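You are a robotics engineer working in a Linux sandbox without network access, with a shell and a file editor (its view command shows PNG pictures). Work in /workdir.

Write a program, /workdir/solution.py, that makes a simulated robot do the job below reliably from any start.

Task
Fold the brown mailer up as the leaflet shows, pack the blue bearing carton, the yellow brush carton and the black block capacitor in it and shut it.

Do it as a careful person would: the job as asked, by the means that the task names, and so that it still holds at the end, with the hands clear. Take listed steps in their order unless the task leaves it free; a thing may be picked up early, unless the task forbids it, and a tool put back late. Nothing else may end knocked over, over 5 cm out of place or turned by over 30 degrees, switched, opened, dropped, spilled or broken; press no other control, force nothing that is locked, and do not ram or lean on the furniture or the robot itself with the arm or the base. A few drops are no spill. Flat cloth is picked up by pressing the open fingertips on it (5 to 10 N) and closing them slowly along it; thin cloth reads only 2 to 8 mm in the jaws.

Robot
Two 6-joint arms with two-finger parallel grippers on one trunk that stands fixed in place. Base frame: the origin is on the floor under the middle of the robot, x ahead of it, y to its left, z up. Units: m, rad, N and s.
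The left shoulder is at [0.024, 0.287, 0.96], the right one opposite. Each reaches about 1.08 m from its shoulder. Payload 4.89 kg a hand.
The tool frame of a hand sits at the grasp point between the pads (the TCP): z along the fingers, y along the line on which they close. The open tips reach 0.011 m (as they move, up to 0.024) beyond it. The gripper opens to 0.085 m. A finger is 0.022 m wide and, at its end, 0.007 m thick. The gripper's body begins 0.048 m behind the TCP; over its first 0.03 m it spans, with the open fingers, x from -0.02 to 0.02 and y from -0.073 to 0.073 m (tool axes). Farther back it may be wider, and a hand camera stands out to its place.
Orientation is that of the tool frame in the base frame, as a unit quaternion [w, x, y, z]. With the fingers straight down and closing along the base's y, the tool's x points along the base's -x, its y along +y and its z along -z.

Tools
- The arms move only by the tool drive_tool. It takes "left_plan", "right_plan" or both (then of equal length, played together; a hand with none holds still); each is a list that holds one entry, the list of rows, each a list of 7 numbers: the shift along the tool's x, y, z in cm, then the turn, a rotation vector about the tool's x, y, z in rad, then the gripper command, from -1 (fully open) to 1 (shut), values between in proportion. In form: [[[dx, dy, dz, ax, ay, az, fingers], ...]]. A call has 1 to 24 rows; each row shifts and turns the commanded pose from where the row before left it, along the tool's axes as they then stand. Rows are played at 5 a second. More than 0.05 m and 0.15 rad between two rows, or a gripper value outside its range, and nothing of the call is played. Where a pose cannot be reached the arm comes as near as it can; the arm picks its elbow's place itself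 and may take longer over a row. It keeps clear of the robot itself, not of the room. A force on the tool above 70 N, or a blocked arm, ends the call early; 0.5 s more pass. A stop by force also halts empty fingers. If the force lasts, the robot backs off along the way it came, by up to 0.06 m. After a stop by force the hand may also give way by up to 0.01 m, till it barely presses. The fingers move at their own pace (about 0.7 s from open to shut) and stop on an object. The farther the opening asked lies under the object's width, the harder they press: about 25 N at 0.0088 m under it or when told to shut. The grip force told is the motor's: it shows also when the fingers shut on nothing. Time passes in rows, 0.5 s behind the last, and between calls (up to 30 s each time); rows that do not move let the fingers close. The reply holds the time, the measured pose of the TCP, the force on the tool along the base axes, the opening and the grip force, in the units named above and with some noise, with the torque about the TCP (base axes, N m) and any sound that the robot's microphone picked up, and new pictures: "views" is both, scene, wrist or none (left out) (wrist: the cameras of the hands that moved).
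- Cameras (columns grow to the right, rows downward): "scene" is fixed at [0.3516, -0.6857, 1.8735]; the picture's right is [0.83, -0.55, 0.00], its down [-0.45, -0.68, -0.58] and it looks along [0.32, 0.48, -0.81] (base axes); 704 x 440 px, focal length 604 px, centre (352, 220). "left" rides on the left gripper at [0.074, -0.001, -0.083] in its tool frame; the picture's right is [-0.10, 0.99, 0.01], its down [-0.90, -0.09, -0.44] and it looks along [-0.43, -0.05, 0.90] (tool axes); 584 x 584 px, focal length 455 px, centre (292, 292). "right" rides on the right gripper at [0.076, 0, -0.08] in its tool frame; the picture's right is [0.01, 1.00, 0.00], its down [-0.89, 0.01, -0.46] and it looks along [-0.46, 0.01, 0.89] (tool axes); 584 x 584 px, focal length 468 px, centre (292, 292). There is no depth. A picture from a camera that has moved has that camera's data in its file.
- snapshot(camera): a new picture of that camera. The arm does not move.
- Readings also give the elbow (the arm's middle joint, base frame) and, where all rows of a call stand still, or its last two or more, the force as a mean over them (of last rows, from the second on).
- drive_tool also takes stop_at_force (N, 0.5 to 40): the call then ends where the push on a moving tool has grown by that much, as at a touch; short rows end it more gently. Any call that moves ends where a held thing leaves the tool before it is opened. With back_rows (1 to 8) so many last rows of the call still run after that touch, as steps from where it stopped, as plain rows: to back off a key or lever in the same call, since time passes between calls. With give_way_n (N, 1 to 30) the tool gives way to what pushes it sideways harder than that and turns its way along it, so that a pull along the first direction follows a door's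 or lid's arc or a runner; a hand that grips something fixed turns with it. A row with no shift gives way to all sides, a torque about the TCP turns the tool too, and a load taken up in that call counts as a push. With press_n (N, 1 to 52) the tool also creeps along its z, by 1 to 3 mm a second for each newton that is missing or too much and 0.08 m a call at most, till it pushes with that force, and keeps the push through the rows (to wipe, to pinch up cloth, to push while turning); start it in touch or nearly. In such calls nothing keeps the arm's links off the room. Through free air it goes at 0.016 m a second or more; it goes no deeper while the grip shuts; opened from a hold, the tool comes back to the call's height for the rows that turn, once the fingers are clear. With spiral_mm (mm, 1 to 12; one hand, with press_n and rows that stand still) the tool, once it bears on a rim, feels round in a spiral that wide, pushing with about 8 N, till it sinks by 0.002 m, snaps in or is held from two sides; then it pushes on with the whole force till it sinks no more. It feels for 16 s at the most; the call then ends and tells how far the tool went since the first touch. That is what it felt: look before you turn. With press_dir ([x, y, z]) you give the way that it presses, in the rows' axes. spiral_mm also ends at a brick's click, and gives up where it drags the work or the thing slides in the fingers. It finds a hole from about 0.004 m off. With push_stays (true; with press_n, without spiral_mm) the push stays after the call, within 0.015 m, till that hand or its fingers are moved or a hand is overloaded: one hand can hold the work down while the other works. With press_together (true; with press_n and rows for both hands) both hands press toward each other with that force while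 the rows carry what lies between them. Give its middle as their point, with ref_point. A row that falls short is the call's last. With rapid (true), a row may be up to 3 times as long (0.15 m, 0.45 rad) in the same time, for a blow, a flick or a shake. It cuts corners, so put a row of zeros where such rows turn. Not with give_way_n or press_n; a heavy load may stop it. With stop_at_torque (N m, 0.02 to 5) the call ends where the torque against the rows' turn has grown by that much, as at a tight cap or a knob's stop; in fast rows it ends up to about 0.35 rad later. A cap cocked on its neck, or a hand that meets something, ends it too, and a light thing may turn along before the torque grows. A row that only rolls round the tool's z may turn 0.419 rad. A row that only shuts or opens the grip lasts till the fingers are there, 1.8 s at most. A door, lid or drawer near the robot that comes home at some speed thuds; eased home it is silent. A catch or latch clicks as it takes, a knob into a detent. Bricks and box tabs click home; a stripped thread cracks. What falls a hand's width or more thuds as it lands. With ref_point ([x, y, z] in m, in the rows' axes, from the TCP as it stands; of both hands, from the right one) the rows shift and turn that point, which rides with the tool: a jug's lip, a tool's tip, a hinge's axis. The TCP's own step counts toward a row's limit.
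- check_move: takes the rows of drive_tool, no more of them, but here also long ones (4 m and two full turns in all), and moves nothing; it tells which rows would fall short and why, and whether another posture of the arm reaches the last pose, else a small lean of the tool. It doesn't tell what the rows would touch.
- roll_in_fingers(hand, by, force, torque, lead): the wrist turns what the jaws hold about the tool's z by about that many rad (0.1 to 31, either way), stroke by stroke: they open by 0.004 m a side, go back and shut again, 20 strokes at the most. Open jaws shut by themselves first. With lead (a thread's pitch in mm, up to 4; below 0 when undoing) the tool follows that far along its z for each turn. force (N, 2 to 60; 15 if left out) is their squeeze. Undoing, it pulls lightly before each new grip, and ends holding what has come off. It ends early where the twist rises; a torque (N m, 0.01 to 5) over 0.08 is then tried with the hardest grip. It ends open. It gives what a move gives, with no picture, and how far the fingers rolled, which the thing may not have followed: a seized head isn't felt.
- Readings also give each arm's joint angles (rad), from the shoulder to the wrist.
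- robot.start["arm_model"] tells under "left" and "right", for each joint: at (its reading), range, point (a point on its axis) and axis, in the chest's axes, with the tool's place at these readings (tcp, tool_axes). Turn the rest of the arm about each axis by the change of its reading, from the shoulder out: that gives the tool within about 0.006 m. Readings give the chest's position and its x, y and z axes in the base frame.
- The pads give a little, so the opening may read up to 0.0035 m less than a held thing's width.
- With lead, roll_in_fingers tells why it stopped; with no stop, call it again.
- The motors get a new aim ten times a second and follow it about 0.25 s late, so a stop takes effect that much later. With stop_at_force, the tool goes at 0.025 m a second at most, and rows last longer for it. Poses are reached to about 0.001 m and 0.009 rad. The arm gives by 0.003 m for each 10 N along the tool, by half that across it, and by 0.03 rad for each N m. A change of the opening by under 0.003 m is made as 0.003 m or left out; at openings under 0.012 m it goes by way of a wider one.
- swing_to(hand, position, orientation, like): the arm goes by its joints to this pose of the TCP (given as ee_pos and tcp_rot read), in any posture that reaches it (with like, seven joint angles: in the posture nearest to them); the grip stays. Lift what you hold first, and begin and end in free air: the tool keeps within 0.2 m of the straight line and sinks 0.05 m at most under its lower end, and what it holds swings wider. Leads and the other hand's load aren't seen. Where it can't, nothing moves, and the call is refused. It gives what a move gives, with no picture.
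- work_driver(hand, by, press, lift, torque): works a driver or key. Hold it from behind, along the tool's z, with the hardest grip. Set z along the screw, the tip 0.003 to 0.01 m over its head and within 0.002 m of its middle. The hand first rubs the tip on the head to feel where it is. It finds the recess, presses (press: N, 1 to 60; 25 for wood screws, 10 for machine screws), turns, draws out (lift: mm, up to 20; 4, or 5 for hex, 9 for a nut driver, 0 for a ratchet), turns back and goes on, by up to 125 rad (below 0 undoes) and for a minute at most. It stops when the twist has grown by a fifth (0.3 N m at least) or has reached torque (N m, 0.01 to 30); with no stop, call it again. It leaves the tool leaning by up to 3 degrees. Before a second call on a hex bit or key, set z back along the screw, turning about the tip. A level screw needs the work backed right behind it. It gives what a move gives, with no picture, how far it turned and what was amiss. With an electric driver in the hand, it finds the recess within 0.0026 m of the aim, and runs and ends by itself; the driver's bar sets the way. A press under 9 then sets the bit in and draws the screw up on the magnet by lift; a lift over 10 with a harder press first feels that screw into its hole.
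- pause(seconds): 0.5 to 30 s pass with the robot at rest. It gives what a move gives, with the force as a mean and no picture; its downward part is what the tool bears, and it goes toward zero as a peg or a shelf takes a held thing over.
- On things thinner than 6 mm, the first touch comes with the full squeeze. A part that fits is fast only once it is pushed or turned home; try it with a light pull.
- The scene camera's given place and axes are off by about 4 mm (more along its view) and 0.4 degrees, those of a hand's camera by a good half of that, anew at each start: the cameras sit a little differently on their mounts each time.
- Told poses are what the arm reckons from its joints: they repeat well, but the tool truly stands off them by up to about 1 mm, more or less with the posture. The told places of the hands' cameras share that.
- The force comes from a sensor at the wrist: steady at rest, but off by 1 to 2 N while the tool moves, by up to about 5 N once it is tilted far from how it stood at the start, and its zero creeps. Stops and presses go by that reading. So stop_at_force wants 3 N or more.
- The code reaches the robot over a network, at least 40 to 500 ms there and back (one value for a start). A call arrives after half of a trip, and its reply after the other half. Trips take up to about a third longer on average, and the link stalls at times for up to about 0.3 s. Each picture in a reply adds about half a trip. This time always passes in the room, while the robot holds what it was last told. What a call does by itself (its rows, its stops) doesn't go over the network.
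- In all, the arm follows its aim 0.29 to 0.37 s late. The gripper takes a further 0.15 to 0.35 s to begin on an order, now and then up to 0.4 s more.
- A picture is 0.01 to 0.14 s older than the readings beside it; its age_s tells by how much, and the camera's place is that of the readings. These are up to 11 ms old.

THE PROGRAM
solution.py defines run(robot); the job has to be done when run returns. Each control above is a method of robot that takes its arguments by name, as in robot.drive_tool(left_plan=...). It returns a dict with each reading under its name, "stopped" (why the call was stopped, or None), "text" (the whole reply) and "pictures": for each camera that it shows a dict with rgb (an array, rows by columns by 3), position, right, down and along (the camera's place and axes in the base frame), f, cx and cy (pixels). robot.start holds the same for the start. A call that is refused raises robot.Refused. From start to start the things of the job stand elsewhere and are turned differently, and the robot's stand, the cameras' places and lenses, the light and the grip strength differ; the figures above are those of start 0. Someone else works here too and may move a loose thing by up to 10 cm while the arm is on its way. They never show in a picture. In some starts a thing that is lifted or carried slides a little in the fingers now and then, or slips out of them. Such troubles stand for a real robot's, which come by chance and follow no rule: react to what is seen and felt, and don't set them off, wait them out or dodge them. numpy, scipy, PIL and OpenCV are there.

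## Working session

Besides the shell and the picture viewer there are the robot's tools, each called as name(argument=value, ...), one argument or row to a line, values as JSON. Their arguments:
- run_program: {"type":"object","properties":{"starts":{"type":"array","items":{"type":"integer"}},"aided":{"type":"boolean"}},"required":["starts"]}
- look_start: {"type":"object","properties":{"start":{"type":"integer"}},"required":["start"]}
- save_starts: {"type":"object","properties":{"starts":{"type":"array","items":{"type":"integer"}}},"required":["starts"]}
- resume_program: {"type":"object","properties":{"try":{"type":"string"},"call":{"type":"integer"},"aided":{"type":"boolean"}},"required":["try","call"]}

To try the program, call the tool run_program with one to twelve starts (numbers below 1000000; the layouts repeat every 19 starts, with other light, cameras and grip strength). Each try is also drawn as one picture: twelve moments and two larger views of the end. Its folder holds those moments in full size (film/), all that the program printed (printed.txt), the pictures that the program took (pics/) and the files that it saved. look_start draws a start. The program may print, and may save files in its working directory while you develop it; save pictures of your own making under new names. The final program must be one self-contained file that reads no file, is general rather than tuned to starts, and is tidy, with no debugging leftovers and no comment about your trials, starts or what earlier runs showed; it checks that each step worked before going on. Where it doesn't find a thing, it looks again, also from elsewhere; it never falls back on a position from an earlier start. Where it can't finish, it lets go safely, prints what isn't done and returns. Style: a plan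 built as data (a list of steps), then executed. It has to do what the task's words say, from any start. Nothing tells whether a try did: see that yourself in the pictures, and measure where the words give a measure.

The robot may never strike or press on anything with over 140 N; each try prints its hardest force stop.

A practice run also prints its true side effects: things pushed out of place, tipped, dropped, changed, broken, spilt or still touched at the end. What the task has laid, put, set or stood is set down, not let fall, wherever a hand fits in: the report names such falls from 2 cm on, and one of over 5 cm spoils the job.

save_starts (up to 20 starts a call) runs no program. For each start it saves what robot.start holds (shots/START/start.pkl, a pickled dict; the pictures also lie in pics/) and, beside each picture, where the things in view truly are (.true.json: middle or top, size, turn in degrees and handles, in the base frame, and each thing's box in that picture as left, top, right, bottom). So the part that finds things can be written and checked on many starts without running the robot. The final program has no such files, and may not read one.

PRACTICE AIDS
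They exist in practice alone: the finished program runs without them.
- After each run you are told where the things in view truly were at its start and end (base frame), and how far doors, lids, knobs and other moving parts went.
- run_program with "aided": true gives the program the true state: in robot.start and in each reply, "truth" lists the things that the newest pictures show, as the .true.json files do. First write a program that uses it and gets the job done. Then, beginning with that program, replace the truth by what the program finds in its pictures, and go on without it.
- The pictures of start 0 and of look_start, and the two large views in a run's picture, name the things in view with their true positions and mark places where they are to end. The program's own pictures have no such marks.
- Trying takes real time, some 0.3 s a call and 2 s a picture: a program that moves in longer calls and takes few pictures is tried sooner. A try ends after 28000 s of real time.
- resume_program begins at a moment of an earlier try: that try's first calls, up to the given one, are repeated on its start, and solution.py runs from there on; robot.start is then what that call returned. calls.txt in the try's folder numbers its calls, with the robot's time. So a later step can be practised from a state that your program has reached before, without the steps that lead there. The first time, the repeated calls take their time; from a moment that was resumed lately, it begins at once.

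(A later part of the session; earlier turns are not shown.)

run_program(
  starts=[6004,6005,6006,6007,6008,6009,6010,6011,6012,6013,6014,6015],
)

```text
start 6004: the program ran to its end; ended at 694 s after 362 calls; force stops 0; side effects: none; picture: runs/077_start6004/film.png
truly, at the start (base frame, m): brown mailer middle [0.726, 0.012, 0.729], turned -86.0 degrees; blue bearing carton middle [0.72, -0.328, 0.745], turned 178.0 degrees; brown mailer inside top [0.73, 0.012, 0.731], turned -86.0 degrees; yellow brush carton middle [0.824, -0.337, 0.745], turned -48.0 degrees; black block capacitor middle [0.916, -0.324, 0.746], turned -79.0 degrees; brown mailer left front ear middle [0.643, 0.119, 0.729], turned to -0.0 degrees (shut 90.0, open 0.0); brown mailer front wall middle [0.649, 0.007, 0.729], turned to -0.0 degrees (shut 90.0, open 0.0); brown mailer left outer wall middle [0.717, 0.146, 0.729], turned to -0.0 degrees (shut 90.0, open 0.0); brown mailer left wall top middle [0.714, 0.184, 0.729], turned to -0.0 degrees (shut 90.0, open 0.0); brown mailer left inner wall middle [0.711, 0.222, 0.729], turned to -0.0 degrees (shut 90.0, open 0.0); brown mailer right front ear middle [0.658, -0.106, 0.729], turned to -0.0 degrees (shut 90.0, open 0.0); brown mailer left back ear middle [0.793, 0.13, 0.729], turned to 0.0 degrees (shut 90.0, open 0.0); brown mailer back wall middle [0.803, 0.017, 0.729], turned to -0.0 degrees (shut 90.0, open 0.0); brown mailer right inner wall middle [0.74, -0.198, 0.729], turned to -0.0 degrees (shut 90.0, open 0.0); brown mailer right outer wall middle [0.735, -0.122, 0.729], turned to -0.0 degrees (shut 90.0, open 0.0); order board middle [0.816, -0.325, 0.733], turned -95.0 degrees
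truly, at the end (base frame, m): brown mailer left wall top middle [0.666, 0.013, 0.8], turned to 93.8 degrees (shut 90.0, open 0.0); brown mailer right wall top middle [0.665, -0.178, 0.8], turned to 93.9 degrees (shut 90.0, open 0.0); brown mailer right lid wing middle [0.669, -0.17, 0.774], turned to 89.2 degrees (shut 90.0, open 0.0); brown mailer left lid wing middle [0.669, 0.005, 0.774], turned to 90.3 degrees (shut 90.0, open 0.0); brown mailer left outer wall middle [0.666, 0.016, 0.765], turned to 89.6 degrees (shut 90.0, open 0.0); brown mailer right outer wall middle [0.665, -0.181, 0.765], turned to 89.6 degrees (shut 90.0, open 0.0); brown mailer left inner wall middle [0.666, 0.009, 0.765], turned to 85.7 degrees (shut 90.0, open 0.0); brown mailer left front ear middle [0.642, 0.013, 0.763], turned to 89.3 degrees (shut 90.0, open 0.0); brown mailer right front ear middle [0.641, -0.177, 0.763], turned to 89.3 degrees (shut 90.0, open 0.0); brown mailer right inner wall middle [0.665, -0.174, 0.765], turned to 85.5 degrees (shut 90.0, open 0.0); brown mailer lid middle [0.666, -0.082, 0.799], turned to 91.2 degrees (shut 90.0, open 0.0); brown mailer tuck flap middle [0.627, -0.082, 0.765], turned to 88.4 degrees (shut 90.0, open 0.0); brown mailer front wall middle [0.624, -0.082, 0.765], turned to 89.3 degrees (shut 90.0, open 0.0); brown mailer back wall middle [0.707, -0.082, 0.765], turned to 91.0 degrees (shut 90.0, open 0.0); order board middle [0.816, -0.325, 0.733], turned -95.0 degrees
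truly, parts that move: brown mailer left front ear turns from 90 (shut) to 0 (open) degrees: -0 at the start, -0 to 154 on the way, 89.3 at the end; brown mailer front wall turns from 90 (shut) to 0 (open) degrees: -0 at the start, -0 to 114.5 on the way, 89.3 at the end; brown mailer left outer wall turns from 90 (shut) to 0 (open) degrees: -0 at the start, -0.3 to 90.3 on the way, 89.6 at the end; brown mailer left wall top turns from 90 (shut) to 0 (open) degrees: -0 at the start, -0 to 100.2 on the way, 93.8 at the end; brown mailer left inner wall turns from 90 (shut) to 0 (open) degrees: -0 at the start, -0 to 110 on the way, 85.7 at the end; brown mailer right front ear turns from 90 (shut) to 0 (open) degrees: -0 at the start, -0 to 159.4 on the way, 89.3 at the end; brown mailer left back ear turns from 90 (shut) to 0 (open) degrees: 0 at the start, 0 to 129.4 on the way, 89.3 at the end; brown mailer back wall turns from 90 (shut) to 0 (open) degrees: -0 at the start, -0 to 118.7 on the way, 91 at the end
The mailer is folded, packed and shut.

start 6005: the program ran to its end; ended at 721 s after 356 calls; force stops 0; side effects: none; picture: runs/077_start6005/film.png
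truly, at the start (base frame, m): brown mailer middle [0.733, 0.088, 0.723], turned -91.0 degrees; blue bearing carton middle [0.685, -0.263, 0.739], turned 95.0 degrees; brown mailer inside top [0.737, 0.088, 0.725], turned -91.0 degrees; yellow brush carton middle [0.778, -0.247, 0.74], turned 127.0 degrees; black block capacitor middle [0.866, -0.223, 0.739], turned 167.0 degrees; order board middle [0.794, -0.237, 0.727], turned -83.0 degrees; brown mailer left front ear middle [0.66, 0.203, 0.723], turned to -0.0 degrees (shut 90.0, open 0.0); brown mailer front wall middle [0.656, 0.09, 0.723], turned to -0.0 degrees (shut 90.0, open 0.0); brown mailer right inner wall middle [0.729, -0.122, 0.723], turned to -0.0 degrees (shut 90.0, open 0.0); brown mailer left outer wall middle [0.736, 0.222, 0.723], turned to -0.0 degrees (shut 90.0, open 0.0); brown mailer right front ear middle [0.656, -0.023, 0.723], turned to -0.0 degrees (shut 90.0, open 0.0); brown mailer left wall top middle [0.736, 0.261, 0.723], turned to -0.0 degrees (shut 90.0, open 0.0); brown mailer right wall top middle [0.73, -0.084, 0.723], turned to -0.0 degrees (shut 90.0, open 0.0); brown mailer left inner wall middle [0.737, 0.299, 0.723], turned to -0.0 degrees (shut 90.0, open 0.0); brown mailer right outer wall middle [0.731, -0.046, 0.723], turned to -0.0 degrees (shut 90.0, open 0.0); brown mailer left back ear middle [0.81, 0.2, 0.723], turned to 0.0 degrees (shut 90.0, open 0.0)
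truly, at the end (base frame, m): brown mailer right wall top middle [0.665, -0.097, 0.794], turned to 93.7 degrees (shut 90.0, open 0.0); brown mailer left wall top middle [0.669, 0.094, 0.794], turned to 94.2 degrees (shut 90.0, open 0.0); brown mailer right lid wing middle [0.668, -0.089, 0.768], turned to 89.6 degrees (shut 90.0, open 0.0); brown mailer left lid wing middle [0.672, 0.086, 0.768], turned to 89.2 degrees (shut 90.0, open 0.0); brown mailer right outer wall middle [0.665, -0.1, 0.759], turned to 89.6 degrees (shut 90.0, open 0.0); brown mailer right inner wall middle [0.665, -0.093, 0.759], turned to 85.8 degrees (shut 90.0, open 0.0); brown mailer right front ear middle [0.641, -0.096, 0.757], turned to 89.3 degrees (shut 90.0, open 0.0); brown mailer left outer wall middle [0.669, 0.097, 0.759], turned to 89.6 degrees (shut 90.0, open 0.0); brown mailer left inner wall middle [0.669, 0.09, 0.759], turned to 85.2 degrees (shut 90.0, open 0.0); brown mailer left front ear middle [0.645, 0.094, 0.757], turned to 89.4 degrees (shut 90.0, open 0.0); brown mailer lid middle [0.667, -0.001, 0.793], turned to 91.1 degrees (shut 90.0, open 0.0); brown mailer tuck flap middle [0.628, -0.001, 0.759], turned to 88.5 degrees (shut 90.0, open 0.0); brown mailer front wall middle [0.625, 0.0, 0.759], turned to 89.3 degrees (shut 90.0, open 0.0); brown mailer back wall middle [0.708, -0.002, 0.759], turned to 91.1 degrees (shut 90.0, open 0.0); order board middle [0.794, -0.237, 0.727], turned -83.0 degrees
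truly, parts that move: brown mailer left front ear turns from 90 (shut) to 0 (open) degrees: -0 at the start, -0 to 155.6 on the way, 89.4 at the end; brown mailer front wall turns from 90 (shut) to 0 (open) degrees: -0 at the start, -0 to 114.6 on the way, 89.3 at the end; brown mailer right inner wall turns from 90 (shut) to 0 (open) degrees: -0 at the start, -0 to 109.7 on the way, 85.8 at the end; brown mailer left outer wall turns from 90 (shut) to 0 (open) degrees: -0 at the start, -0.2 to 90.3 on the way, 89.6 at the end; brown mailer right front ear turns from 90 (shut) to 0 (open) degrees: -0 at the start, -0 to 156.1 on the way, 89.3 at the end; brown mailer left wall top turns from 90 (shut) to 0 (open) degrees: -0 at the start, -0 to 99.9 on the way, 94.2 at the end; brown mailer right wall top turns from 90 (shut) to 0 (open) degrees: -0 at the start, -0 to 100.2 on the way, 93.7 at the end; brown mailer left inner wall turns from 90 (shut) to 0 (open) degrees: -0 at the start, -0 to 99.1 on the way, 85.2 at the end
The mailer is folded, packed and shut.

start 6006: the program ran to its end; ended at 741 s after 350 calls; force stops 0; side effects: none; picture: runs/077_start6006/film.png
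truly, at the start (base frame, m): brown mailer middle [0.754, 0.079, 0.734], turned -93.0 degrees; blue bearing carton middle [0.751, -0.232, 0.75], turned 27.0 degrees; brown mailer inside top [0.758, 0.079, 0.736], turned -93.0 degrees; yellow brush carton middle [0.865, -0.22, 0.75], turned -170.0 degrees; black block capacitor middle [0.938, -0.158, 0.75], turned 130.0 degrees; brown mailer left front ear middle [0.684, 0.196, 0.734], turned to -0.0 degrees (shut 90.0, open 0.0); brown mailer left wall top middle [0.763, 0.252, 0.734], turned to -0.0 degrees (shut 90.0, open 0.0); brown mailer left outer wall middle [0.761, 0.213, 0.734], turned to -0.0 degrees (shut 90.0, open 0.0); brown mailer left inner wall middle [0.765, 0.29, 0.734], turned to -0.0 degrees (shut 90.0, open 0.0); brown mailer front wall middle [0.677, 0.083, 0.734], turned to -0.0 degrees (shut 90.0, open 0.0); brown mailer right inner wall middle [0.743, -0.131, 0.734], turned to -0.0 degrees (shut 90.0, open 0.0); brown mailer left back ear middle [0.835, 0.188, 0.734], turned to 0.0 degrees (shut 90.0, open 0.0); brown mailer right wall top middle [0.745, -0.093, 0.734], turned to -0.0 degrees (shut 90.0, open 0.0); order board middle [0.855, -0.202, 0.738], turned -71.0 degrees; brown mailer right front ear middle [0.673, -0.03, 0.734], turned to -0.0 degrees (shut 90.0, open 0.0); brown mailer right outer wall middle [0.747, -0.055, 0.734], turned to -0.0 degrees (shut 90.0, open 0.0)
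truly, at the end (base frame, m): brown mailer middle [0.682, 0.014, 0.734], turned -84.0 degrees; brown mailer left wall top middle [0.672, 0.108, 0.805], turned to 94.0 degrees (shut 90.0, open 0.0); brown mailer right wall top middle [0.693, -0.081, 0.805], turned to 92.9 degrees (shut 90.0, open 0.0); brown mailer left lid wing middle [0.676, 0.101, 0.779], turned to 89.5 degrees (shut 90.0, open 0.0); brown mailer right lid wing middle [0.695, -0.073, 0.779], turned to 89.2 degrees (shut 90.0, open 0.0); brown mailer right outer wall middle [0.693, -0.084, 0.77], turned to 89.6 degrees (shut 90.0, open 0.0); brown mailer left outer wall middle [0.672, 0.112, 0.77], turned to 89.6 degrees (shut 90.0, open 0.0); brown mailer left front ear middle [0.648, 0.106, 0.768], turned to 89.6 degrees (shut 90.0, open 0.0); brown mailer right inner wall middle [0.692, -0.077, 0.77], turned to 86.6 degrees (shut 90.0, open 0.0); brown mailer left inner wall middle [0.672, 0.105, 0.77], turned to 85.4 degrees (shut 90.0, open 0.0); brown mailer right front ear middle [0.669, -0.083, 0.768], turned to 89.3 degrees (shut 90.0, open 0.0); brown mailer lid middle [0.683, 0.014, 0.804], turned to 91.1 degrees (shut 90.0, open 0.0); brown mailer tuck flap middle [0.644, 0.009, 0.77], turned to 88.5 degrees (shut 90.0, open 0.0); brown mailer front wall middle [0.641, 0.009, 0.77], turned to 89.3 degrees (shut 90.0, open 0.0); brown mailer back wall middle [0.723, 0.018, 0.77], turned to 91.1 degrees (shut 90.0, open 0.0); order board middle [0.855, -0.202, 0.738], turned -71.0 degrees
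truly, parts that move: brown mailer left front ear turns from 90 (shut) to 0 (open) degrees: -0 at the start, -0 to 156.9 on the way, 89.6 at the end; brown mailer left wall top turns from 90 (shut) to 0 (open) degrees: -0 at the start, -0 to 100.1 on the way, 94 at the end; brown mailer left outer wall turns from 90 (shut) to 0 (open) degrees: -0 at the start, -0.3 to 90.4 on the way, 89.6 at the end; brown mailer left inner wall turns from 90 (shut) to 0 (open) degrees: -0 at the start, -0 to 109.7 on the way, 85.4 at the end; brown mailer front wall turns from 90 (shut) to 0 (open) degrees: -0 at the start, -0 to 115.6 on the way, 89.3 at the end; brown mailer right inner wall turns from 90 (shut) to 0 (open) degrees: -0 at the start, -0 to 109.8 on the way, 86.6 at the end; brown mailer left back ear turns from 90 (shut) to 0 (open) degrees: 0 at the start, 0 to 126.7 on the way, 89.9 at the end; brown mailer right wall top turns from 90 (shut) to 0 (open) degrees: -0 at the start, -0 to 99.8 on the way, 92.9 at the end
The mailer is folded, packed and shut.

start 6007: the program ran to its end; ended at 992 s after 441 calls; force stops 0; side effects: none; picture: runs/077_start6007/film.png
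truly, at the start (base frame, m): brown mailer middle [0.705, 0.18, 0.726], turned -73.0 degrees; blue bearing carton middle [0.687, -0.148, 0.741], turned 148.0 degrees; brown mailer inside top [0.709, 0.181, 0.727], turned -73.0 degrees; yellow brush carton middle [0.778, -0.133, 0.742], turned 162.0 degrees; black block capacitor middle [0.871, -0.127, 0.742], turned 0.0 degrees; brown mailer left front ear middle [0.6, 0.266, 0.726], turned to -0.0 degrees (shut 90.0, open 0.0); brown mailer front wall middle [0.632, 0.157, 0.726], turned to -0.0 degrees (shut 90.0, open 0.0); brown mailer left outer wall middle [0.665, 0.308, 0.726], turned to -0.0 degrees (shut 90.0, open 0.0); brown mailer right front ear middle [0.667, 0.05, 0.726], turned to -0.0 degrees (shut 90.0, open 0.0); brown mailer left wall top middle [0.654, 0.345, 0.726], turned to -0.0 degrees (shut 90.0, open 0.0); brown mailer left inner wall middle [0.643, 0.381, 0.726], turned to -0.0 degrees (shut 90.0, open 0.0); brown mailer left back ear middle [0.743, 0.31, 0.726], turned to 0.0 degrees (shut 90.0, open 0.0); brown mailer back wall middle [0.779, 0.203, 0.726], turned to -0.0 degrees (shut 90.0, open 0.0); brown mailer right outer wall middle [0.745, 0.052, 0.726], turned to -0.0 degrees (shut 90.0, open 0.0); brown mailer right wall top middle [0.756, 0.015, 0.726], turned to -0.0 degrees (shut 90.0, open 0.0); brown mailer right back ear middle [0.81, 0.095, 0.726], turned to 0.0 degrees (shut 90.0, open 0.0)
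truly, at the end (base frame, m): brown mailer left wall top middle [0.66, 0.178, 0.796], turned to 93.9 degrees (shut 90.0, open 0.0); brown mailer right wall top middle [0.676, -0.011, 0.796], turned to 94.3 degrees (shut 90.0, open 0.0); brown mailer left lid wing middle [0.664, 0.17, 0.77], turned to 90.7 degrees (shut 90.0, open 0.0); brown mailer right lid wing middle [0.679, -0.003, 0.77], turned to 90.7 degrees (shut 90.0, open 0.0); brown mailer left outer wall middle [0.66, 0.182, 0.761], turned to 89.6 degrees (shut 90.0, open 0.0); brown mailer right outer wall middle [0.677, -0.015, 0.761], turned to 89.6 degrees (shut 90.0, open 0.0); brown mailer left inner wall middle [0.661, 0.174, 0.762], turned to 85.5 degrees (shut 90.0, open 0.0); brown mailer left front ear middle [0.637, 0.176, 0.759], turned to 89.3 degrees (shut 90.0, open 0.0); brown mailer right front ear middle [0.652, -0.013, 0.759], turned to 89.3 degrees (shut 90.0, open 0.0); brown mailer right inner wall middle [0.676, -0.008, 0.761], turned to 85.1 degrees (shut 90.0, open 0.0); brown mailer lid middle [0.669, 0.083, 0.795], turned to 91.0 degrees (shut 90.0, open 0.0); brown mailer tuck flap middle [0.63, 0.08, 0.762], turned to 88.6 degrees (shut 90.0, open 0.0); brown mailer front wall middle [0.627, 0.08, 0.761], turned to 89.3 degrees (shut 90.0, open 0.0); brown mailer back wall middle [0.709, 0.087, 0.761], turned to 91.0 degrees (shut 90.0, open 0.0); order board middle [0.786, -0.145, 0.729], turned -86.0 degrees
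truly, parts that move: brown mailer left front ear turns from 90 (shut) to 0 (open) degrees: -0 at the start, -0 to 153.8 on the way, 89.3 at the end; brown mailer front wall turns from 90 (shut) to 0 (open) degrees: -0 at the start, -0 to 113.9 on the way, 89.3 at the end; brown mailer left outer wall turns from 90 (shut) to 0 (open) degrees: -0 at the start, -0 to 90.3 on the way, 89.6 at the end; brown mailer right front ear turns from 90 (shut) to 0 (open) degrees: -0 at the start, -0 to 150.8 on the way, 89.3 at the end; brown mailer left wall top turns from 90 (shut) to 0 (open) degrees: -0 at the start, -0 to 100.1 on the way, 93.9 at the end; brown mailer left inner wall turns from 90 (shut) to 0 (open) degrees: -0 at the start, -0 to 110 on the way, 85.5 at the end; brown mailer left back ear turns from 90 (shut) to 0 (open) degrees: 0 at the start, 0 to 131.4 on the way, 89.3 at the end; brown mailer back wall turns from 90 (shut) to 0 (open) degrees: -0 at the start, -0 to 120.6 on the way, 91 at the end
The mailer is folded, packed and shut.

start 6008: the program ran to its end; ended at 718 s after 352 calls; force stops 0; side effects: none; picture: runs/077_start6008/film.png
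truly, at the start (base frame, m): brown mailer middle [0.735, 0.082, 0.729], turned -75.0 degrees; blue bearing carton middle [0.788, -0.203, 0.744], turned 150.0 degrees; brown mailer inside top [0.739, 0.083, 0.73], turned -75.0 degrees; yellow brush carton middle [0.859, -0.19, 0.744], turned -74.0 degrees; black block capacitor middle [0.958, -0.197, 0.744], turned 23.0 degrees; brown mailer left inner wall middle [0.681, 0.286, 0.729], turned to -0.0 degrees (shut 90.0, open 0.0); brown mailer left wall top middle [0.69, 0.249, 0.729], turned to -0.0 degrees (shut 90.0, open 0.0); brown mailer left outer wall middle [0.7, 0.211, 0.729], turned to -0.0 degrees (shut 90.0, open 0.0); brown mailer left back ear middle [0.778, 0.21, 0.729], turned to 0.0 degrees (shut 90.0, open 0.0); brown mailer left front ear middle [0.633, 0.172, 0.729], turned to -0.0 degrees (shut 90.0, open 0.0); brown mailer left lid wing middle [0.851, 0.229, 0.729], turned to 0.0 degrees (shut 90.0, open 0.0); brown mailer right inner wall middle [0.789, -0.122, 0.729], turned to -0.0 degrees (shut 90.0, open 0.0); brown mailer back wall middle [0.809, 0.102, 0.729], turned to -0.0 degrees (shut 90.0, open 0.0); brown mailer front wall middle [0.661, 0.062, 0.729], turned to -0.0 degrees (shut 90.0, open 0.0); brown mailer right front ear middle [0.691, -0.046, 0.729], turned to -0.0 degrees (shut 90.0, open 0.0); brown mailer right wall top middle [0.779, -0.085, 0.729], turned to -0.0 degrees (shut 90.0, open 0.0)
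truly, at the end (base frame, m): brown mailer middle [0.705, 0.017, 0.729], turned -85.0 degrees; brown mailer right wall top middle [0.713, -0.078, 0.8], turned to 88.9 degrees (shut 90.0, open 0.0); brown mailer left wall top middle [0.697, 0.112, 0.8], turned to 91.0 degrees (shut 90.0, open 0.0); brown mailer right lid wing middle [0.715, -0.07, 0.773], turned to 89.2 degrees (shut 90.0, open 0.0); brown mailer left lid wing middle [0.701, 0.104, 0.773], turned to 89.3 degrees (shut 90.0, open 0.0); brown mailer right outer wall middle [0.713, -0.081, 0.765], turned to 89.6 degrees (shut 90.0, open 0.0); brown mailer left outer wall middle [0.697, 0.115, 0.765], turned to 89.6 degrees (shut 90.0, open 0.0); brown mailer right inner wall middle [0.712, -0.074, 0.765], turned to 90.6 degrees (shut 90.0, open 0.0); brown mailer left inner wall middle [0.698, 0.108, 0.765], turned to 88.4 degrees (shut 90.0, open 0.0); brown mailer right front ear middle [0.689, -0.08, 0.763], turned to 89.3 degrees (shut 90.0, open 0.0); brown mailer left front ear middle [0.674, 0.11, 0.763], turned to 89.4 degrees (shut 90.0, open 0.0); brown mailer lid middle [0.705, 0.017, 0.798], turned to 91.1 degrees (shut 90.0, open 0.0); brown mailer tuck flap middle [0.666, 0.014, 0.765], turned to 88.5 degrees (shut 90.0, open 0.0); brown mailer front wall middle [0.663, 0.013, 0.764], turned to 89.3 degrees (shut 90.0, open 0.0); brown mailer back wall middle [0.746, 0.02, 0.764], turned to 91.1 degrees (shut 90.0, open 0.0); order board middle [0.884, -0.203, 0.732], turned -76.0 degrees
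truly, parts that move: brown mailer left inner wall turns from 90 (shut) to 0 (open) degrees: -0 at the start, -0 to 109.3 on the way, 88.4 at the end; brown mailer left wall top turns from 90 (shut) to 0 (open) degrees: -0 at the start, -0 to 100.2 on the way, 91 at the end; brown mailer left outer wall turns from 90 (shut) to 0 (open) degrees: -0 at the start, -0.5 to 90.3 on the way, 89.6 at the end; brown mailer left back ear turns from 90 (shut) to 0 (open) degrees: 0 at the start, 0 to 129.4 on the way, 89.3 at the end; brown mailer left front ear turns from 90 (shut) to 0 (open) degrees: -0 at the start, -0 to 157.8 on the way, 89.4 at the end; brown mailer left lid wing turns from 90 (shut) to 0 (open) degrees: 0 at the start, 0 to 155.1 on the way, 89.3 at the end; brown mailer right inner wall turns from 90 (shut) to 0 (open) degrees: -0 at the start, -0 to 109.3 on the way, 90.6 at the end; brown mailer back wall turns from 90 (shut) to 0 (open) degrees: -0 at the start, -0 to 119.1 on the way, 91.1 at the end
The mailer is folded, packed and shut.

start 6009: the program ran to its end; ended at 692 s after 356 calls; force stops 0; side effects: none; picture: runs/077_start6009/film.png
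truly, at the start (base frame, m): brown mailer middle [0.761, -0.007, 0.74], turned -95.0 degrees; blue bearing carton middle [0.851, -0.313, 0.755], turned -123.0 degrees; brown mailer inside top [0.765, -0.008, 0.741], turned -95.0 degrees; yellow brush carton middle [0.783, -0.314, 0.756], turned -109.0 degrees; black block capacitor middle [0.691, -0.335, 0.756], turned -151.0 degrees; brown mailer left front ear middle [0.696, 0.112, 0.74], turned to -0.0 degrees (shut 90.0, open 0.0); brown mailer front wall middle [0.684, 0.0, 0.74], turned to -0.0 degrees (shut 90.0, open 0.0); brown mailer left outer wall middle [0.773, 0.126, 0.74], turned to -0.0 degrees (shut 90.0, open 0.0); order board middle [0.765, -0.316, 0.743], turned 98.0 degrees; brown mailer left wall top middle [0.777, 0.165, 0.74], turned to -0.0 degrees (shut 90.0, open 0.0); brown mailer left inner wall middle [0.78, 0.202, 0.74], turned to -0.0 degrees (shut 90.0, open 0.0); brown mailer right front ear middle [0.675, -0.113, 0.74], turned to -0.0 degrees (shut 90.0, open 0.0); brown mailer left back ear middle [0.846, 0.098, 0.74], turned to 0.0 degrees (shut 90.0, open 0.0); brown mailer right inner wall middle [0.741, -0.217, 0.74], turned to -0.0 degrees (shut 90.0, open 0.0)
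truly, at the end (base frame, m): brown mailer right wall top middle [0.69, -0.166, 0.81], turned to 94.6 degrees (shut 90.0, open 0.0); brown mailer left wall top middle [0.699, 0.024, 0.81], turned to 94.7 degrees (shut 90.0, open 0.0); brown mailer right lid wing middle [0.694, -0.158, 0.784], turned to 90.1 degrees (shut 90.0, open 0.0); brown mailer left lid wing middle [0.702, 0.015, 0.784], turned to 89.9 degrees (shut 90.0, open 0.0); brown mailer right outer wall middle [0.69, -0.17, 0.775], turned to 89.6 degrees (shut 90.0, open 0.0); brown mailer left outer wall middle [0.699, 0.027, 0.775], turned to 89.6 degrees (shut 90.0, open 0.0); brown mailer right front ear middle [0.666, -0.165, 0.773], turned to 89.3 degrees (shut 90.0, open 0.0); brown mailer right inner wall middle [0.69, -0.163, 0.775], turned to 84.8 degrees (shut 90.0, open 0.0); brown mailer left front ear middle [0.675, 0.025, 0.773], turned to 89.3 degrees (shut 90.0, open 0.0); brown mailer left inner wall middle [0.699, 0.02, 0.775], turned to 84.7 degrees (shut 90.0, open 0.0); brown mailer lid middle [0.695, -0.071, 0.809], turned to 91.1 degrees (shut 90.0, open 0.0); brown mailer tuck flap middle [0.655, -0.069, 0.775], turned to 88.5 degrees (shut 90.0, open 0.0); brown mailer front wall middle [0.652, -0.069, 0.775], turned to 89.3 degrees (shut 90.0, open 0.0); brown mailer back wall middle [0.735, -0.073, 0.775], turned to 91.1 degrees (shut 90.0, open 0.0); order board middle [0.765, -0.316, 0.743], turned 98.0 degrees
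truly, parts that move: brown mailer left front ear turns from 90 (shut) to 0 (open) degrees: -0 at the start, -0 to 154.3 on the way, 89.3 at the end; brown mailer front wall turns from 90 (shut) to 0 (open) degrees: -0 at the start, -0 to 114.5 on the way, 89.3 at the end; brown mailer left outer wall turns from 90 (shut) to 0 (open) degrees: -0 at the start, -0.2 to 90.3 on the way, 89.6 at the end; brown mailer left wall top turns from 90 (shut) to 0 (open) degrees: -0 at the start, -0 to 100.1 on the way, 94.7 at the end; brown mailer left inner wall turns from 90 (shut) to 0 (open) degrees: -0 at the start, -0 to 99.3 on the way, 84.7 at the end; brown mailer right front ear turns from 90 (shut) to 0 (open) degrees: -0 at the start, -0 to 160.1 on the way, 89.3 at the end; brown mailer left back ear turns from 90 (shut) to 0 (open) degrees: 0 at the start, 0 to 124.8 on the way, 89.3 at the end; brown mailer right inner wall turns from 90 (shut) to 0 (open) degrees: -0 at the start, -0 to 99.2 on the way, 84.8 at the end
The mailer is folded, packed and shut.

start 6010: the program ran to its end; ended at 721 s after 361 calls; force stops 0; side effects: none; picture: runs/077_start6010/film.png
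truly, at the start (base frame, m): brown mailer middle [0.759, -0.016, 0.727], turned -94.0 degrees; blue bearing carton middle [0.769, -0.378, 0.743], turned -159.0 degrees; brown mailer inside top [0.763, -0.017, 0.729], turned -94.0 degrees; yellow brush carton middle [0.861, -0.406, 0.743], turned 2.0 degrees; black block capacitor middle [0.937, -0.386, 0.743], turned -109.0 degrees; brown mailer left front ear middle [0.691, 0.101, 0.727], turned to -0.0 degrees (shut 90.0, open 0.0); brown mailer front wall middle [0.682, -0.012, 0.727], turned to -0.0 degrees (shut 90.0, open 0.0); brown mailer left outer wall middle [0.767, 0.117, 0.727], turned to -0.0 degrees (shut 90.0, open 0.0); brown mailer right inner wall middle [0.746, -0.227, 0.727], turned to -0.0 degrees (shut 90.0, open 0.0); brown mailer left wall top middle [0.769, 0.156, 0.727], turned to -0.0 degrees (shut 90.0, open 0.0); brown mailer left inner wall middle [0.772, 0.194, 0.727], turned to -0.0 degrees (shut 90.0, open 0.0); brown mailer right wall top middle [0.748, -0.189, 0.727], turned to -0.0 degrees (shut 90.0, open 0.0); order board middle [0.868, -0.378, 0.73], turned -102.0 degrees; brown mailer left back ear middle [0.841, 0.092, 0.727], turned to 0.0 degrees (shut 90.0, open 0.0); brown mailer right front ear middle [0.677, -0.124, 0.727], turned to -0.0 degrees (shut 90.0, open 0.0); brown mailer right outer wall middle [0.75, -0.15, 0.727], turned to -0.0 degrees (shut 90.0, open 0.0)
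truly, at the end (base frame, m): brown mailer right wall top middle [0.72, -0.209, 0.798], turned to 90.4 degrees (shut 90.0, open 0.0); brown mailer left wall top middle [0.738, -0.019, 0.798], turned to 94.6 degrees (shut 90.0, open 0.0); brown mailer right lid wing middle [0.724, -0.201, 0.772], turned to 90.0 degrees (shut 90.0, open 0.0); brown mailer left lid wing middle [0.74, -0.027, 0.772], turned to 89.8 degrees (shut 90.0, open 0.0); brown mailer right outer wall middle [0.72, -0.212, 0.763], turned to 89.6 degrees (shut 90.0, open 0.0); brown mailer right inner wall middle [0.721, -0.205, 0.763], turned to 89.0 degrees (shut 90.0, open 0.0); brown mailer left outer wall middle [0.738, -0.016, 0.763], turned to 89.6 degrees (shut 90.0, open 0.0); brown mailer right front ear middle [0.696, -0.206, 0.761], turned to 89.3 degrees (shut 90.0, open 0.0); brown mailer left front ear middle [0.714, -0.017, 0.761], turned to 89.3 degrees (shut 90.0, open 0.0); brown mailer left inner wall middle [0.737, -0.023, 0.763], turned to 84.8 degrees (shut 90.0, open 0.0); brown mailer lid middle [0.729, -0.114, 0.797], turned to 91.1 degrees (shut 90.0, open 0.0); brown mailer tuck flap middle [0.69, -0.11, 0.763], turned to 88.5 degrees (shut 90.0, open 0.0); brown mailer front wall middle [0.687, -0.11, 0.762], turned to 89.3 degrees (shut 90.0, open 0.0); brown mailer back wall middle [0.77, -0.118, 0.763], turned to 91.1 degrees (shut 90.0, open 0.0); order board middle [0.868, -0.378, 0.73], turned -102.0 degrees
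truly, parts that move: brown mailer left front ear turns from 90 (shut) to 0 (open) degrees: -0 at the start, -0 to 159 on the way, 89.3 at the end; brown mailer front wall turns from 90 (shut) to 0 (open) degrees: -0 at the start, -0 to 115.5 on the way, 89.3 at the end; brown mailer left outer wall turns from 90 (shut) to 0 (open) degrees: -0 at the start, -0.1 to 90.4 on the way, 89.6 at the end; brown mailer right inner wall turns from 90 (shut) to 0 (open) degrees: -0 at the start, -0 to 110.5 on the way, 89 at the end; brown mailer left wall top turns from 90 (shut) to 0 (open) degrees: -0 at the start, -0 to 100 on the way, 94.6 at the end; brown mailer left inner wall turns from 90 (shut) to 0 (open) degrees: -0 at the start, -0 to 99.3 on the way, 84.8 at the end; brown mailer right wall top turns from 90 (shut) to 0 (open) degrees: -0 at the start, -0 to 99.7 on the way, 90.4 at the end; brown mailer left back ear turns from 90 (shut) to 0 (open) degrees: 0 at the start, 0 to 127.7 on the way, 89.3 at the end
The mailer is folded, packed and shut.

start 6011: the program ran to its end; ended at 799 s after 353 calls; force stops 0; side effects: none; picture: runs/077_start6011/film.png
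truly, at the start (base frame, m): brown mailer middle [0.765, 0.005, 0.724], turned -87.0 degrees; blue bearing carton middle [0.914, -0.302, 0.739], turned -17.0 degrees; brown mailer inside top [0.769, 0.005, 0.725], turned -87.0 degrees; yellow brush carton middle [0.834, -0.302, 0.739], turned 126.0 degrees; black block capacitor middle [0.714, -0.306, 0.739], turned 180.0 degrees; brown mailer left front ear middle [0.684, 0.113, 0.724], turned to -0.0 degrees (shut 90.0, open 0.0); brown mailer left wall top middle [0.756, 0.177, 0.724], turned to -0.0 degrees (shut 90.0, open 0.0); brown mailer front wall middle [0.689, 0.0, 0.724], turned to -0.0 degrees (shut 90.0, open 0.0); brown mailer left outer wall middle [0.758, 0.138, 0.724], turned to -0.0 degrees (shut 90.0, open 0.0); brown mailer left inner wall middle [0.754, 0.215, 0.724], turned to -0.0 degrees (shut 90.0, open 0.0); order board middle [0.818, -0.305, 0.727], turned 98.0 degrees; brown mailer right inner wall middle [0.777, -0.206, 0.724], turned to -0.0 degrees (shut 90.0, open 0.0); brown mailer right front ear middle [0.696, -0.112, 0.724], turned to -0.0 degrees (shut 90.0, open 0.0); brown mailer left back ear middle [0.834, 0.122, 0.724], turned to 0.0 degrees (shut 90.0, open 0.0); brown mailer right wall top middle [0.775, -0.168, 0.724], turned to -0.0 degrees (shut 90.0, open 0.0)
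truly, at the end (base frame, m): brown mailer middle [0.732, -0.061, 0.724], turned -90.0 degrees; brown mailer right wall top middle [0.732, -0.156, 0.794], turned to 94.4 degrees (shut 90.0, open 0.0); brown mailer left wall top middle [0.732, 0.034, 0.794], turned to 94.3 degrees (shut 90.0, open 0.0); brown mailer right lid wing middle [0.735, -0.148, 0.768], turned to 89.6 degrees (shut 90.0, open 0.0); brown mailer left lid wing middle [0.735, 0.026, 0.768], turned to 90.1 degrees (shut 90.0, open 0.0); brown mailer right outer wall middle [0.732, -0.16, 0.759], turned to 89.6 degrees (shut 90.0, open 0.0); brown mailer left outer wall middle [0.732, 0.038, 0.759], turned to 89.6 degrees (shut 90.0, open 0.0); brown mailer right inner wall middle [0.732, -0.152, 0.76], turned to 85.0 degrees (shut 90.0, open 0.0); brown mailer right front ear middle [0.708, -0.156, 0.758], turned to 89.3 degrees (shut 90.0, open 0.0); brown mailer left inner wall middle [0.732, 0.03, 0.76], turned to 85.1 degrees (shut 90.0, open 0.0); brown mailer left front ear middle [0.708, 0.034, 0.758], turned to 89.4 degrees (shut 90.0, open 0.0); brown mailer lid middle [0.732, -0.061, 0.793], turned to 91.1 degrees (shut 90.0, open 0.0); brown mailer tuck flap middle [0.693, -0.061, 0.76], turned to 88.6 degrees (shut 90.0, open 0.0); brown mailer front wall middle [0.69, -0.061, 0.759], turned to 89.3 degrees (shut 90.0, open 0.0); brown mailer back wall middle [0.772, -0.061, 0.759], turned to 91.1 degrees (shut 90.0, open 0.0); order board middle [0.818, -0.305, 0.727], turned 98.0 degrees
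truly, parts that move: brown mailer left front ear turns from 90 (shut) to 0 (open) degrees: -0 at the start, -0 to 157.1 on the way, 89.4 at the end; brown mailer left wall top turns from 90 (shut) to 0 (open) degrees: -0 at the start, -0 to 100.1 on the way, 94.3 at the end; brown mailer front wall turns from 90 (shut) to 0 (open) degrees: -0 at the start, -0 to 114.3 on the way, 89.3 at the end; brown mailer left outer wall turns from 90 (shut) to 0 (open) degrees: -0 at the start, -0.1 to 90.4 on the way, 89.6 at the end; brown mailer left inner wall turns from 90 (shut) to 0 (open) degrees: -0 at the start, -0 to 109.7 on the way, 85.1 at the end; brown mailer right inner wall turns from 90 (shut) to 0 (open) degrees: -0 at the start, -0 to 109.9 on the way, 85 at the end; brown mailer right front ear turns from 90 (shut) to 0 (open) degrees: -0 at the start, -0 to 153.5 on the way, 89.3 at the end; brown mailer left back ear turns from 90 (shut) to 0 (open) degrees: 0 at the start, 0 to 127.8 on the way, 89.4 at the end
The mailer is folded, packed and shut.

start 6012: the program ran to its end; ended at 739 s after 373 calls; force stops 0; side effects: none; picture: runs/077_start6012/film.png
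truly, at the start (base frame, m): brown mailer middle [0.782, -0.064, 0.74], turned -76.0 degrees; blue bearing carton middle [0.727, -0.359, 0.755], turned 149.0 degrees; brown mailer inside top [0.785, -0.063, 0.741], turned -76.0 degrees; yellow brush carton middle [0.796, -0.373, 0.755], turned 72.0 degrees; black block capacitor middle [0.899, -0.392, 0.755], turned -2.0 degrees; brown mailer left front ear middle [0.682, 0.028, 0.74], turned to -0.0 degrees (shut 90.0, open 0.0); brown mailer left wall top middle [0.74, 0.104, 0.74], turned to -0.0 degrees (shut 90.0, open 0.0); brown mailer left outer wall middle [0.749, 0.066, 0.74], turned to -0.0 degrees (shut 90.0, open 0.0); brown mailer left inner wall middle [0.731, 0.141, 0.74], turned to -0.0 degrees (shut 90.0, open 0.0); brown mailer front wall middle [0.707, -0.082, 0.74], turned to -0.0 degrees (shut 90.0, open 0.0); order board middle [0.81, -0.375, 0.743], turned -113.0 degrees; brown mailer left back ear middle [0.828, 0.064, 0.74], turned to 0.0 degrees (shut 90.0, open 0.0)
truly, at the end (base frame, m): brown mailer middle [0.742, -0.1, 0.74], turned -96.0 degrees; brown mailer left wall top middle [0.752, -0.005, 0.81], turned to 93.3 degrees (shut 90.0, open 0.0); brown mailer right wall top middle [0.732, -0.194, 0.81], turned to 94.5 degrees (shut 90.0, open 0.0); brown mailer left lid wing middle [0.754, -0.014, 0.784], turned to 90.2 degrees (shut 90.0, open 0.0); brown mailer right lid wing middle [0.736, -0.186, 0.784], turned to 90.4 degrees (shut 90.0, open 0.0); brown mailer left outer wall middle [0.752, -0.002, 0.775], turned to 89.6 degrees (shut 90.0, open 0.0); brown mailer right outer wall middle [0.731, -0.198, 0.775], turned to 89.6 degrees (shut 90.0, open 0.0); brown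 mailer left inner wall middle [0.751, -0.009, 0.776], turned to 86.1 degrees (shut 90.0, open 0.0); brown mailer left front ear middle [0.728, -0.003, 0.773], turned to 89.3 degrees (shut 90.0, open 0.0); brown mailer right inner wall middle [0.732, -0.191, 0.775], turned to 84.9 degrees (shut 90.0, open 0.0); brown mailer right front ear middle [0.708, -0.192, 0.773], turned to 89.3 degrees (shut 90.0, open 0.0); brown mailer lid middle [0.742, -0.1, 0.809], turned to 91.2 degrees (shut 90.0, open 0.0); brown mailer tuck flap middle [0.703, -0.096, 0.775], turned to 88.5 degrees (shut 90.0, open 0.0); brown mailer front wall middle [0.7, -0.095, 0.775], turned to 89.3 degrees (shut 90.0, open 0.0); brown mailer back wall middle [0.782, -0.104, 0.775], turned to 91.1 degrees (shut 90.0, open 0.0); order board middle [0.81, -0.375, 0.743], turned -113.0 degrees
truly, parts that move: brown mailer left front ear turns from 90 (shut) to 0 (open) degrees: -0 at the start, -0 to 155.1 on the way, 89.3 at the end; brown mailer left wall top turns from 90 (shut) to 0 (open) degrees: -0 at the start, -0 to 100.1 on the way, 93.3 at the end; brown mailer left outer wall turns from 90 (shut) to 0 (open) degrees: -0 at the start, -0.2 to 90.3 on the way, 89.6 at the end; brown mailer left inner wall turns from 90 (shut) to 0 (open) degrees: -0 at the start, -0 to 99.1 on the way, 86.1 at the end; brown mailer front wall turns from 90 (shut) to 0 (open) degrees: -0 at the start, -0 to 115.5 on the way, 89.3 at the end; brown mailer left back ear turns from 90 (shut) to 0 (open) degrees: 0 at the start, 0 to 130.5 on the way, 89.3 at the end; brown mailer right inner wall turns from 90 (shut) to 0 (open) degrees: -0 at the start, -0 to 99.4 on the way, 84.9 at the end; brown mailer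 right front ear turns from 90 (shut) to 0 (open) degrees: -0 at the start, -0 to 159.8 on the way, 89.3 at the end
The mailer is folded, packed and shut.

start 6013: the program ran to its end; ended at 1402 s after 490 calls; force stops 0; side effects: none; picture: runs/077_start6013/film.png
truly, at the start (base frame, m): brown mailer middle [0.753, 0.157, 0.74], turned -95.0 degrees; blue bearing carton middle [0.787, -0.146, 0.755], turned -163.0 degrees; brown mailer inside top [0.756, 0.157, 0.741], turned -95.0 degrees; yellow brush carton middle [0.866, -0.109, 0.754], turned -5.0 degrees; black block capacitor middle [0.965, -0.091, 0.754], turned -59.0 degrees; brown mailer left front ear middle [0.687, 0.276, 0.74], turned to -0.0 degrees (shut 90.0, open 0.0); brown mailer front wall middle [0.676, 0.163, 0.74], turned to -0.0 degrees (shut 90.0, open 0.0); brown mailer left outer wall middle [0.764, 0.29, 0.74], turned to -0.0 degrees (shut 90.0, open 0.0); brown mailer left wall top middle [0.767, 0.329, 0.74], turned to -0.0 degrees (shut 90.0, open 0.0); brown mailer left inner wall middle [0.77, 0.367, 0.74], turned to -0.0 degrees (shut 90.0, open 0.0); brown mailer right front ear middle [0.668, 0.051, 0.74], turned to -0.0 degrees (shut 90.0, open 0.0); brown mailer left back ear middle [0.837, 0.263, 0.74], turned to 0.0 degrees (shut 90.0, open 0.0); brown mailer back wall middle [0.829, 0.15, 0.74], turned to -0.0 degrees (shut 90.0, open 0.0); brown mailer right outer wall middle [0.741, 0.023, 0.74], turned to -0.0 degrees (shut 90.0, open 0.0); brown mailer left lid wing middle [0.912, 0.256, 0.74], turned to 0.0 degrees (shut 90.0, open 0.0); brown mailer right wall top middle [0.738, -0.015, 0.74], turned to -0.0 degrees (shut 90.0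, open 0.0)
truly, at the end (base frame, m): brown mailer middle [0.822, 0.272, 0.74], turned -84.0 degrees; brown mailer right wall top middle [0.832, 0.177, 0.811], turned to 94.6 degrees (shut 90.0, open 0.0); brown mailer left wall top middle [0.813, 0.367, 0.811], turned to 93.2 degrees (shut 90.0, open 0.0); brown mailer right lid wing middle [0.834, 0.185, 0.785], turned to 89.5 degrees (shut 90.0, open 0.0); brown mailer left lid wing middle [0.817, 0.359, 0.784], turned to 89.7 degrees (shut 90.0, open 0.0); brown mailer right outer wall middle [0.832, 0.174, 0.776], turned to 89.6 degrees (shut 90.0, open 0.0); brown mailer right front ear middle [0.808, 0.175, 0.774], turned to 89.3 degrees (shut 90.0, open 0.0); brown mailer right inner wall middle [0.831, 0.181, 0.776], turned to 84.8 degrees (shut 90.0, open 0.0); brown mailer left outer wall middle [0.812, 0.37, 0.776], turned to 89.6 degrees (shut 90.0, open 0.0); brown mailer left inner wall middle [0.813, 0.363, 0.776], turned to 86.2 degrees (shut 90.0, open 0.0); brown mailer left front ear middle [0.789, 0.364, 0.774], turned to 89.3 degrees (shut 90.0, open 0.0); brown mailer lid middle [0.822, 0.272, 0.809], turned to 91.0 degrees (shut 90.0, open 0.0); brown mailer tuck flap middle [0.783, 0.268, 0.776], turned to 88.6 degrees (shut 90.0, open 0.0); brown mailer front wall middle [0.78, 0.268, 0.775], turned to 89.3 degrees (shut 90.0, open 0.0); brown mailer back wall middle [0.863, 0.276, 0.775], turned to 91.1 degrees (shut 90.0, open 0.0); order board middle [0.871, -0.127, 0.743], turned -70.0 degrees
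truly, parts that move: brown mailer left front ear turns from 90 (shut) to 0 (open) degrees: -0 at the start, -0 to 151.5 on the way, 89.3 at the end; brown mailer front wall turns from 90 (shut) to 0 (open) degrees: -0 at the start, -0 to 114 on the way, 89.3 at the end; brown mailer left outer wall turns from 90 (shut) to 0 (open) degrees: -0 at the start, -0.1 to 90.3 on the way, 89.6 at the end; brown mailer left wall top turns from 90 (shut) to 0 (open) degrees: -0 at the start, -0 to 100.3 on the way, 93.2 at the end; brown mailer left inner wall turns from 90 (shut) to 0 (open) degrees: -0 at the start, -0 to 109.5 on the way, 86.2 at the end; brown mailer right front ear turns from 90 (shut) to 0 (open) degrees: -0 at the start, -0 to 154 on the way, 89.3 at the end; brown mailer left back ear turns from 90 (shut) to 0 (open) degrees: 0 at the start, 0 to 130.8 on the way, 89.3 at the end; brown mailer back wall turns from 90 (shut) to 0 (open) degrees: -0 at the start, -0 to 120.6 on the way, 91.1 at the end
The mailer is folded, packed and shut.

start 6014: the program ran to its end; ended at 817 s after 362 calls; force stops 0; side effects: none; picture: runs/077_start6014/film.png
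truly, at the start (base frame, m): brown mailer middle [0.769, 0.075, 0.726], turned -100.0 degrees; blue bearing carton middle [0.77, -0.243, 0.741], turned -86.0 degrees; brown mailer inside top [0.773, 0.074, 0.728], turned -100.0 degrees; yellow brush carton middle [0.856, -0.246, 0.741], turned 108.0 degrees; black block capacitor middle [0.962, -0.206, 0.741], turned -97.0 degrees; brown mailer front wall middle [0.694, 0.088, 0.726], turned to -0.0 degrees (shut 90.0, open 0.0); brown mailer left front ear middle [0.716, 0.199, 0.726], turned to -0.0 degrees (shut 90.0, open 0.0); brown mailer right front ear middle [0.675, -0.023, 0.726], turned to -0.0 degrees (shut 90.0, open 0.0); brown mailer left outer wall middle [0.794, 0.206, 0.726], turned to -0.0 degrees (shut 90.0, open 0.0); brown mailer left wall top middle [0.801, 0.245, 0.726], turned to -0.0 degrees (shut 90.0, open 0.0); brown mailer left inner wall middle [0.807, 0.282, 0.726], turned to -0.0 degrees (shut 90.0, open 0.0); brown mailer right inner wall middle [0.731, -0.133, 0.726], turned to -0.0 degrees (shut 90.0, open 0.0); brown mailer right outer wall middle [0.745, -0.057, 0.726], turned to -0.0 degrees (shut 90.0, open 0.0); brown mailer left back ear middle [0.864, 0.172, 0.726], turned to 0.0 degrees (shut 90.0, open 0.0); brown mailer back wall middle [0.845, 0.061, 0.726], turned to -0.0 degrees (shut 90.0, open 0.0)
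truly, at the end (base frame, m): brown mailer right wall top middle [0.736, -0.089, 0.797], turned to 94.6 degrees (shut 90.0, open 0.0); brown mailer left wall top middle [0.736, 0.101, 0.797], turned to 94.0 degrees (shut 90.0, open 0.0); brown mailer right lid wing middle [0.739, -0.081, 0.771], turned to 90.4 degrees (shut 90.0, open 0.0); brown mailer left lid wing middle [0.739, 0.093, 0.771], turned to 90.4 degrees (shut 90.0, open 0.0); brown mailer right outer wall middle [0.736, -0.092, 0.762], turned to 89.6 degrees (shut 90.0, open 0.0); brown mailer left outer wall middle [0.736, 0.105, 0.762], turned to 89.6 degrees (shut 90.0, open 0.0); brown mailer right front ear middle [0.712, -0.089, 0.76], turned to 89.3 degrees (shut 90.0, open 0.0); brown mailer right inner wall middle [0.736, -0.085, 0.762], turned to 84.9 degrees (shut 90.0, open 0.0); brown mailer left inner wall middle [0.736, 0.098, 0.762], turned to 85.4 degrees (shut 90.0, open 0.0); brown mailer left front ear middle [0.712, 0.101, 0.76], turned to 89.4 degrees (shut 90.0, open 0.0); brown mailer lid middle [0.736, 0.006, 0.796], turned to 91.1 degrees (shut 90.0, open 0.0); brown mailer tuck flap middle [0.697, 0.006, 0.762], turned to 88.5 degrees (shut 90.0, open 0.0); brown mailer front wall middle [0.694, 0.006, 0.761], turned to 89.3 degrees (shut 90.0, open 0.0); brown mailer back wall middle [0.777, 0.006, 0.762], turned to 91.1 degrees (shut 90.0, open 0.0); order board middle [0.87, -0.227, 0.729], turned -88.0 degrees
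truly, parts that move: brown mailer front wall turns from 90 (shut) to 0 (open) degrees: -0 at the start, -0 to 114.7 on the way, 89.3 at the end; brown mailer left front ear turns from 90 (shut) to 0 (open) degrees: -0 at the start, -0 to 155.7 on the way, 89.4 at the end; brown mailer right front ear turns from 90 (shut) to 0 (open) degrees: -0 at the start, -0 to 157.8 on the way, 89.3 at the end; brown mailer left outer wall turns from 90 (shut) to 0 (open) degrees: -0 at the start, -0.8 to 90.3 on the way, 89.6 at the end; brown mailer left wall top turns from 90 (shut) to 0 (open) degrees: -0 at the start, -0 to 99.8 on the way, 94 at the end; brown mailer left inner wall turns from 90 (shut) to 0 (open) degrees: -0 at the start, -0 to 109.7 on the way, 85.4 at the end; brown mailer right inner wall turns from 90 (shut) to 0 (open) degrees: -0 at the start, -0 to 99.1 on the way, 84.9 at the end; brown mailer right outer wall turns from 90 (shut) to 0 (open) degrees: -0 at the start, -0 to 90.4 on the way, 89.6 at the end
The mailer is folded, packed and shut.

start 6015: the program ran to its end; ended at 735 s after 364 calls; force stops 0; side effects: none; picture: runs/077_start6015/film.png
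truly, at the start (base frame, m): brown mailer middle [0.737, -0.006, 0.733], turned -102.0 degrees; blue bearing carton middle [0.956, -0.308, 0.748], turned -45.0 degrees; brown mailer inside top [0.741, -0.006, 0.734], turned -102.0 degrees; yellow brush carton middle [0.888, -0.309, 0.748], turned 55.0 degrees; black block capacitor middle [0.809, -0.286, 0.748], turned -57.0 degrees; brown mailer right inner wall middle [0.695, -0.212, 0.733], turned to -0.0 degrees (shut 90.0, open 0.0); brown mailer left front ear middle [0.686, 0.12, 0.733], turned to -0.0 degrees (shut 90.0, open 0.0); brown mailer right wall top middle [0.702, -0.175, 0.733], turned to -0.0 degrees (shut 90.0, open 0.0); brown mailer left outer wall middle [0.764, 0.126, 0.733], turned to -0.0 degrees (shut 90.0, open 0.0); brown mailer left wall top middle [0.772, 0.164, 0.733], turned to -0.0 degrees (shut 90.0, open 0.0); brown mailer front wall middle [0.662, 0.01, 0.733], turned to -0.0 degrees (shut 90.0, open 0.0); brown mailer left inner wall middle [0.779, 0.201, 0.733], turned to -0.0 degrees (shut 90.0, open 0.0); brown mailer right outer wall middle [0.71, -0.137, 0.733], turned to -0.0 degrees (shut 90.0, open 0.0); brown mailer right front ear middle [0.641, -0.101, 0.733], turned to -0.0 degrees (shut 90.0, open 0.0); order board middle [0.88, -0.304, 0.736], turned 79.0 degrees; brown mailer right back ear middle [0.788, -0.131, 0.733], turned to 0.0 degrees (shut 90.0, open 0.0)
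truly, at the end (base frame, m): brown mailer right wall top middle [0.703, -0.146, 0.803], turned to 94.7 degrees (shut 90.0, open 0.0); brown mailer left wall top middle [0.697, 0.045, 0.803], turned to 94.2 degrees (shut 90.0, open 0.0); brown mailer right lid wing middle [0.706, -0.137, 0.777], turned to 89.5 degrees (shut 90.0, open 0.0); brown mailer left lid wing middle [0.701, 0.037, 0.777], turned to 89.5 degrees (shut 90.0, open 0.0); brown mailer right outer wall middle [0.703, -0.149, 0.768], turned to 89.6 degrees (shut 90.0, open 0.0); brown mailer left outer wall middle [0.697, 0.048, 0.768], turned to 89.6 degrees (shut 90.0, open 0.0); brown mailer right inner wall middle [0.703, -0.142, 0.768], turned to 84.7 degrees (shut 90.0, open 0.0); brown mailer right front ear middle [0.679, -0.146, 0.766], turned to 89.3 degrees (shut 90.0, open 0.0); brown mailer left inner wall middle [0.697, 0.041, 0.769], turned to 85.2 degrees (shut 90.0, open 0.0); brown mailer left front ear middle [0.673, 0.044, 0.766], turned to 89.5 degrees (shut 90.0, open 0.0); brown mailer lid middle [0.7, -0.05, 0.802], turned to 91.1 degrees (shut 90.0, open 0.0); brown mailer tuck flap middle [0.661, -0.052, 0.768], turned to 88.5 degrees (shut 90.0, open 0.0); brown mailer front wall middle [0.658, -0.052, 0.768], turned to 89.3 degrees (shut 90.0, open 0.0); brown mailer back wall middle [0.741, -0.049, 0.768], turned to 91.1 degrees (shut 90.0, open 0.0); order board middle [0.88, -0.304, 0.736], turned 79.0 degrees
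truly, parts that move: brown mailer right inner wall turns from 90 (shut) to 0 (open) degrees: -0 at the start, -0 to 99.1 on the way, 84.7 at the end; brown mailer left front ear turns from 90 (shut) to 0 (open) degrees: -0 at the start, -0 to 155 on the way, 89.5 at the end; brown mailer right wall top turns from 90 (shut) to 0 (open) degrees: -0 at the start, -0 to 100.1 on the way, 94.7 at the end; brown mailer left outer wall turns from 90 (shut) to 0 (open) degrees: -0 at the start, -0.3 to 90.3 on the way, 89.6 at the end; brown mailer left wall top turns from 90 (shut) to 0 (open) degrees: -0 at the start, -0 to 100.1 on the way, 94.2 at the end; brown mailer front wall turns from 90 (shut) to 0 (open) degrees: -0 at the start, -0 to 115.3 on the way, 89.3 at the end; brown mailer left inner wall turns from 90 (shut) to 0 (open) degrees: -0 at the start, -0 to 99 on the way, 85.2 at the end; brown mailer right outer wall turns from 90 (shut) to 0 (open) degrees: -0 at the start, -0.1 to 90.3 on the way, 89.6 at the end
The mailer is folded, packed and shut.
```

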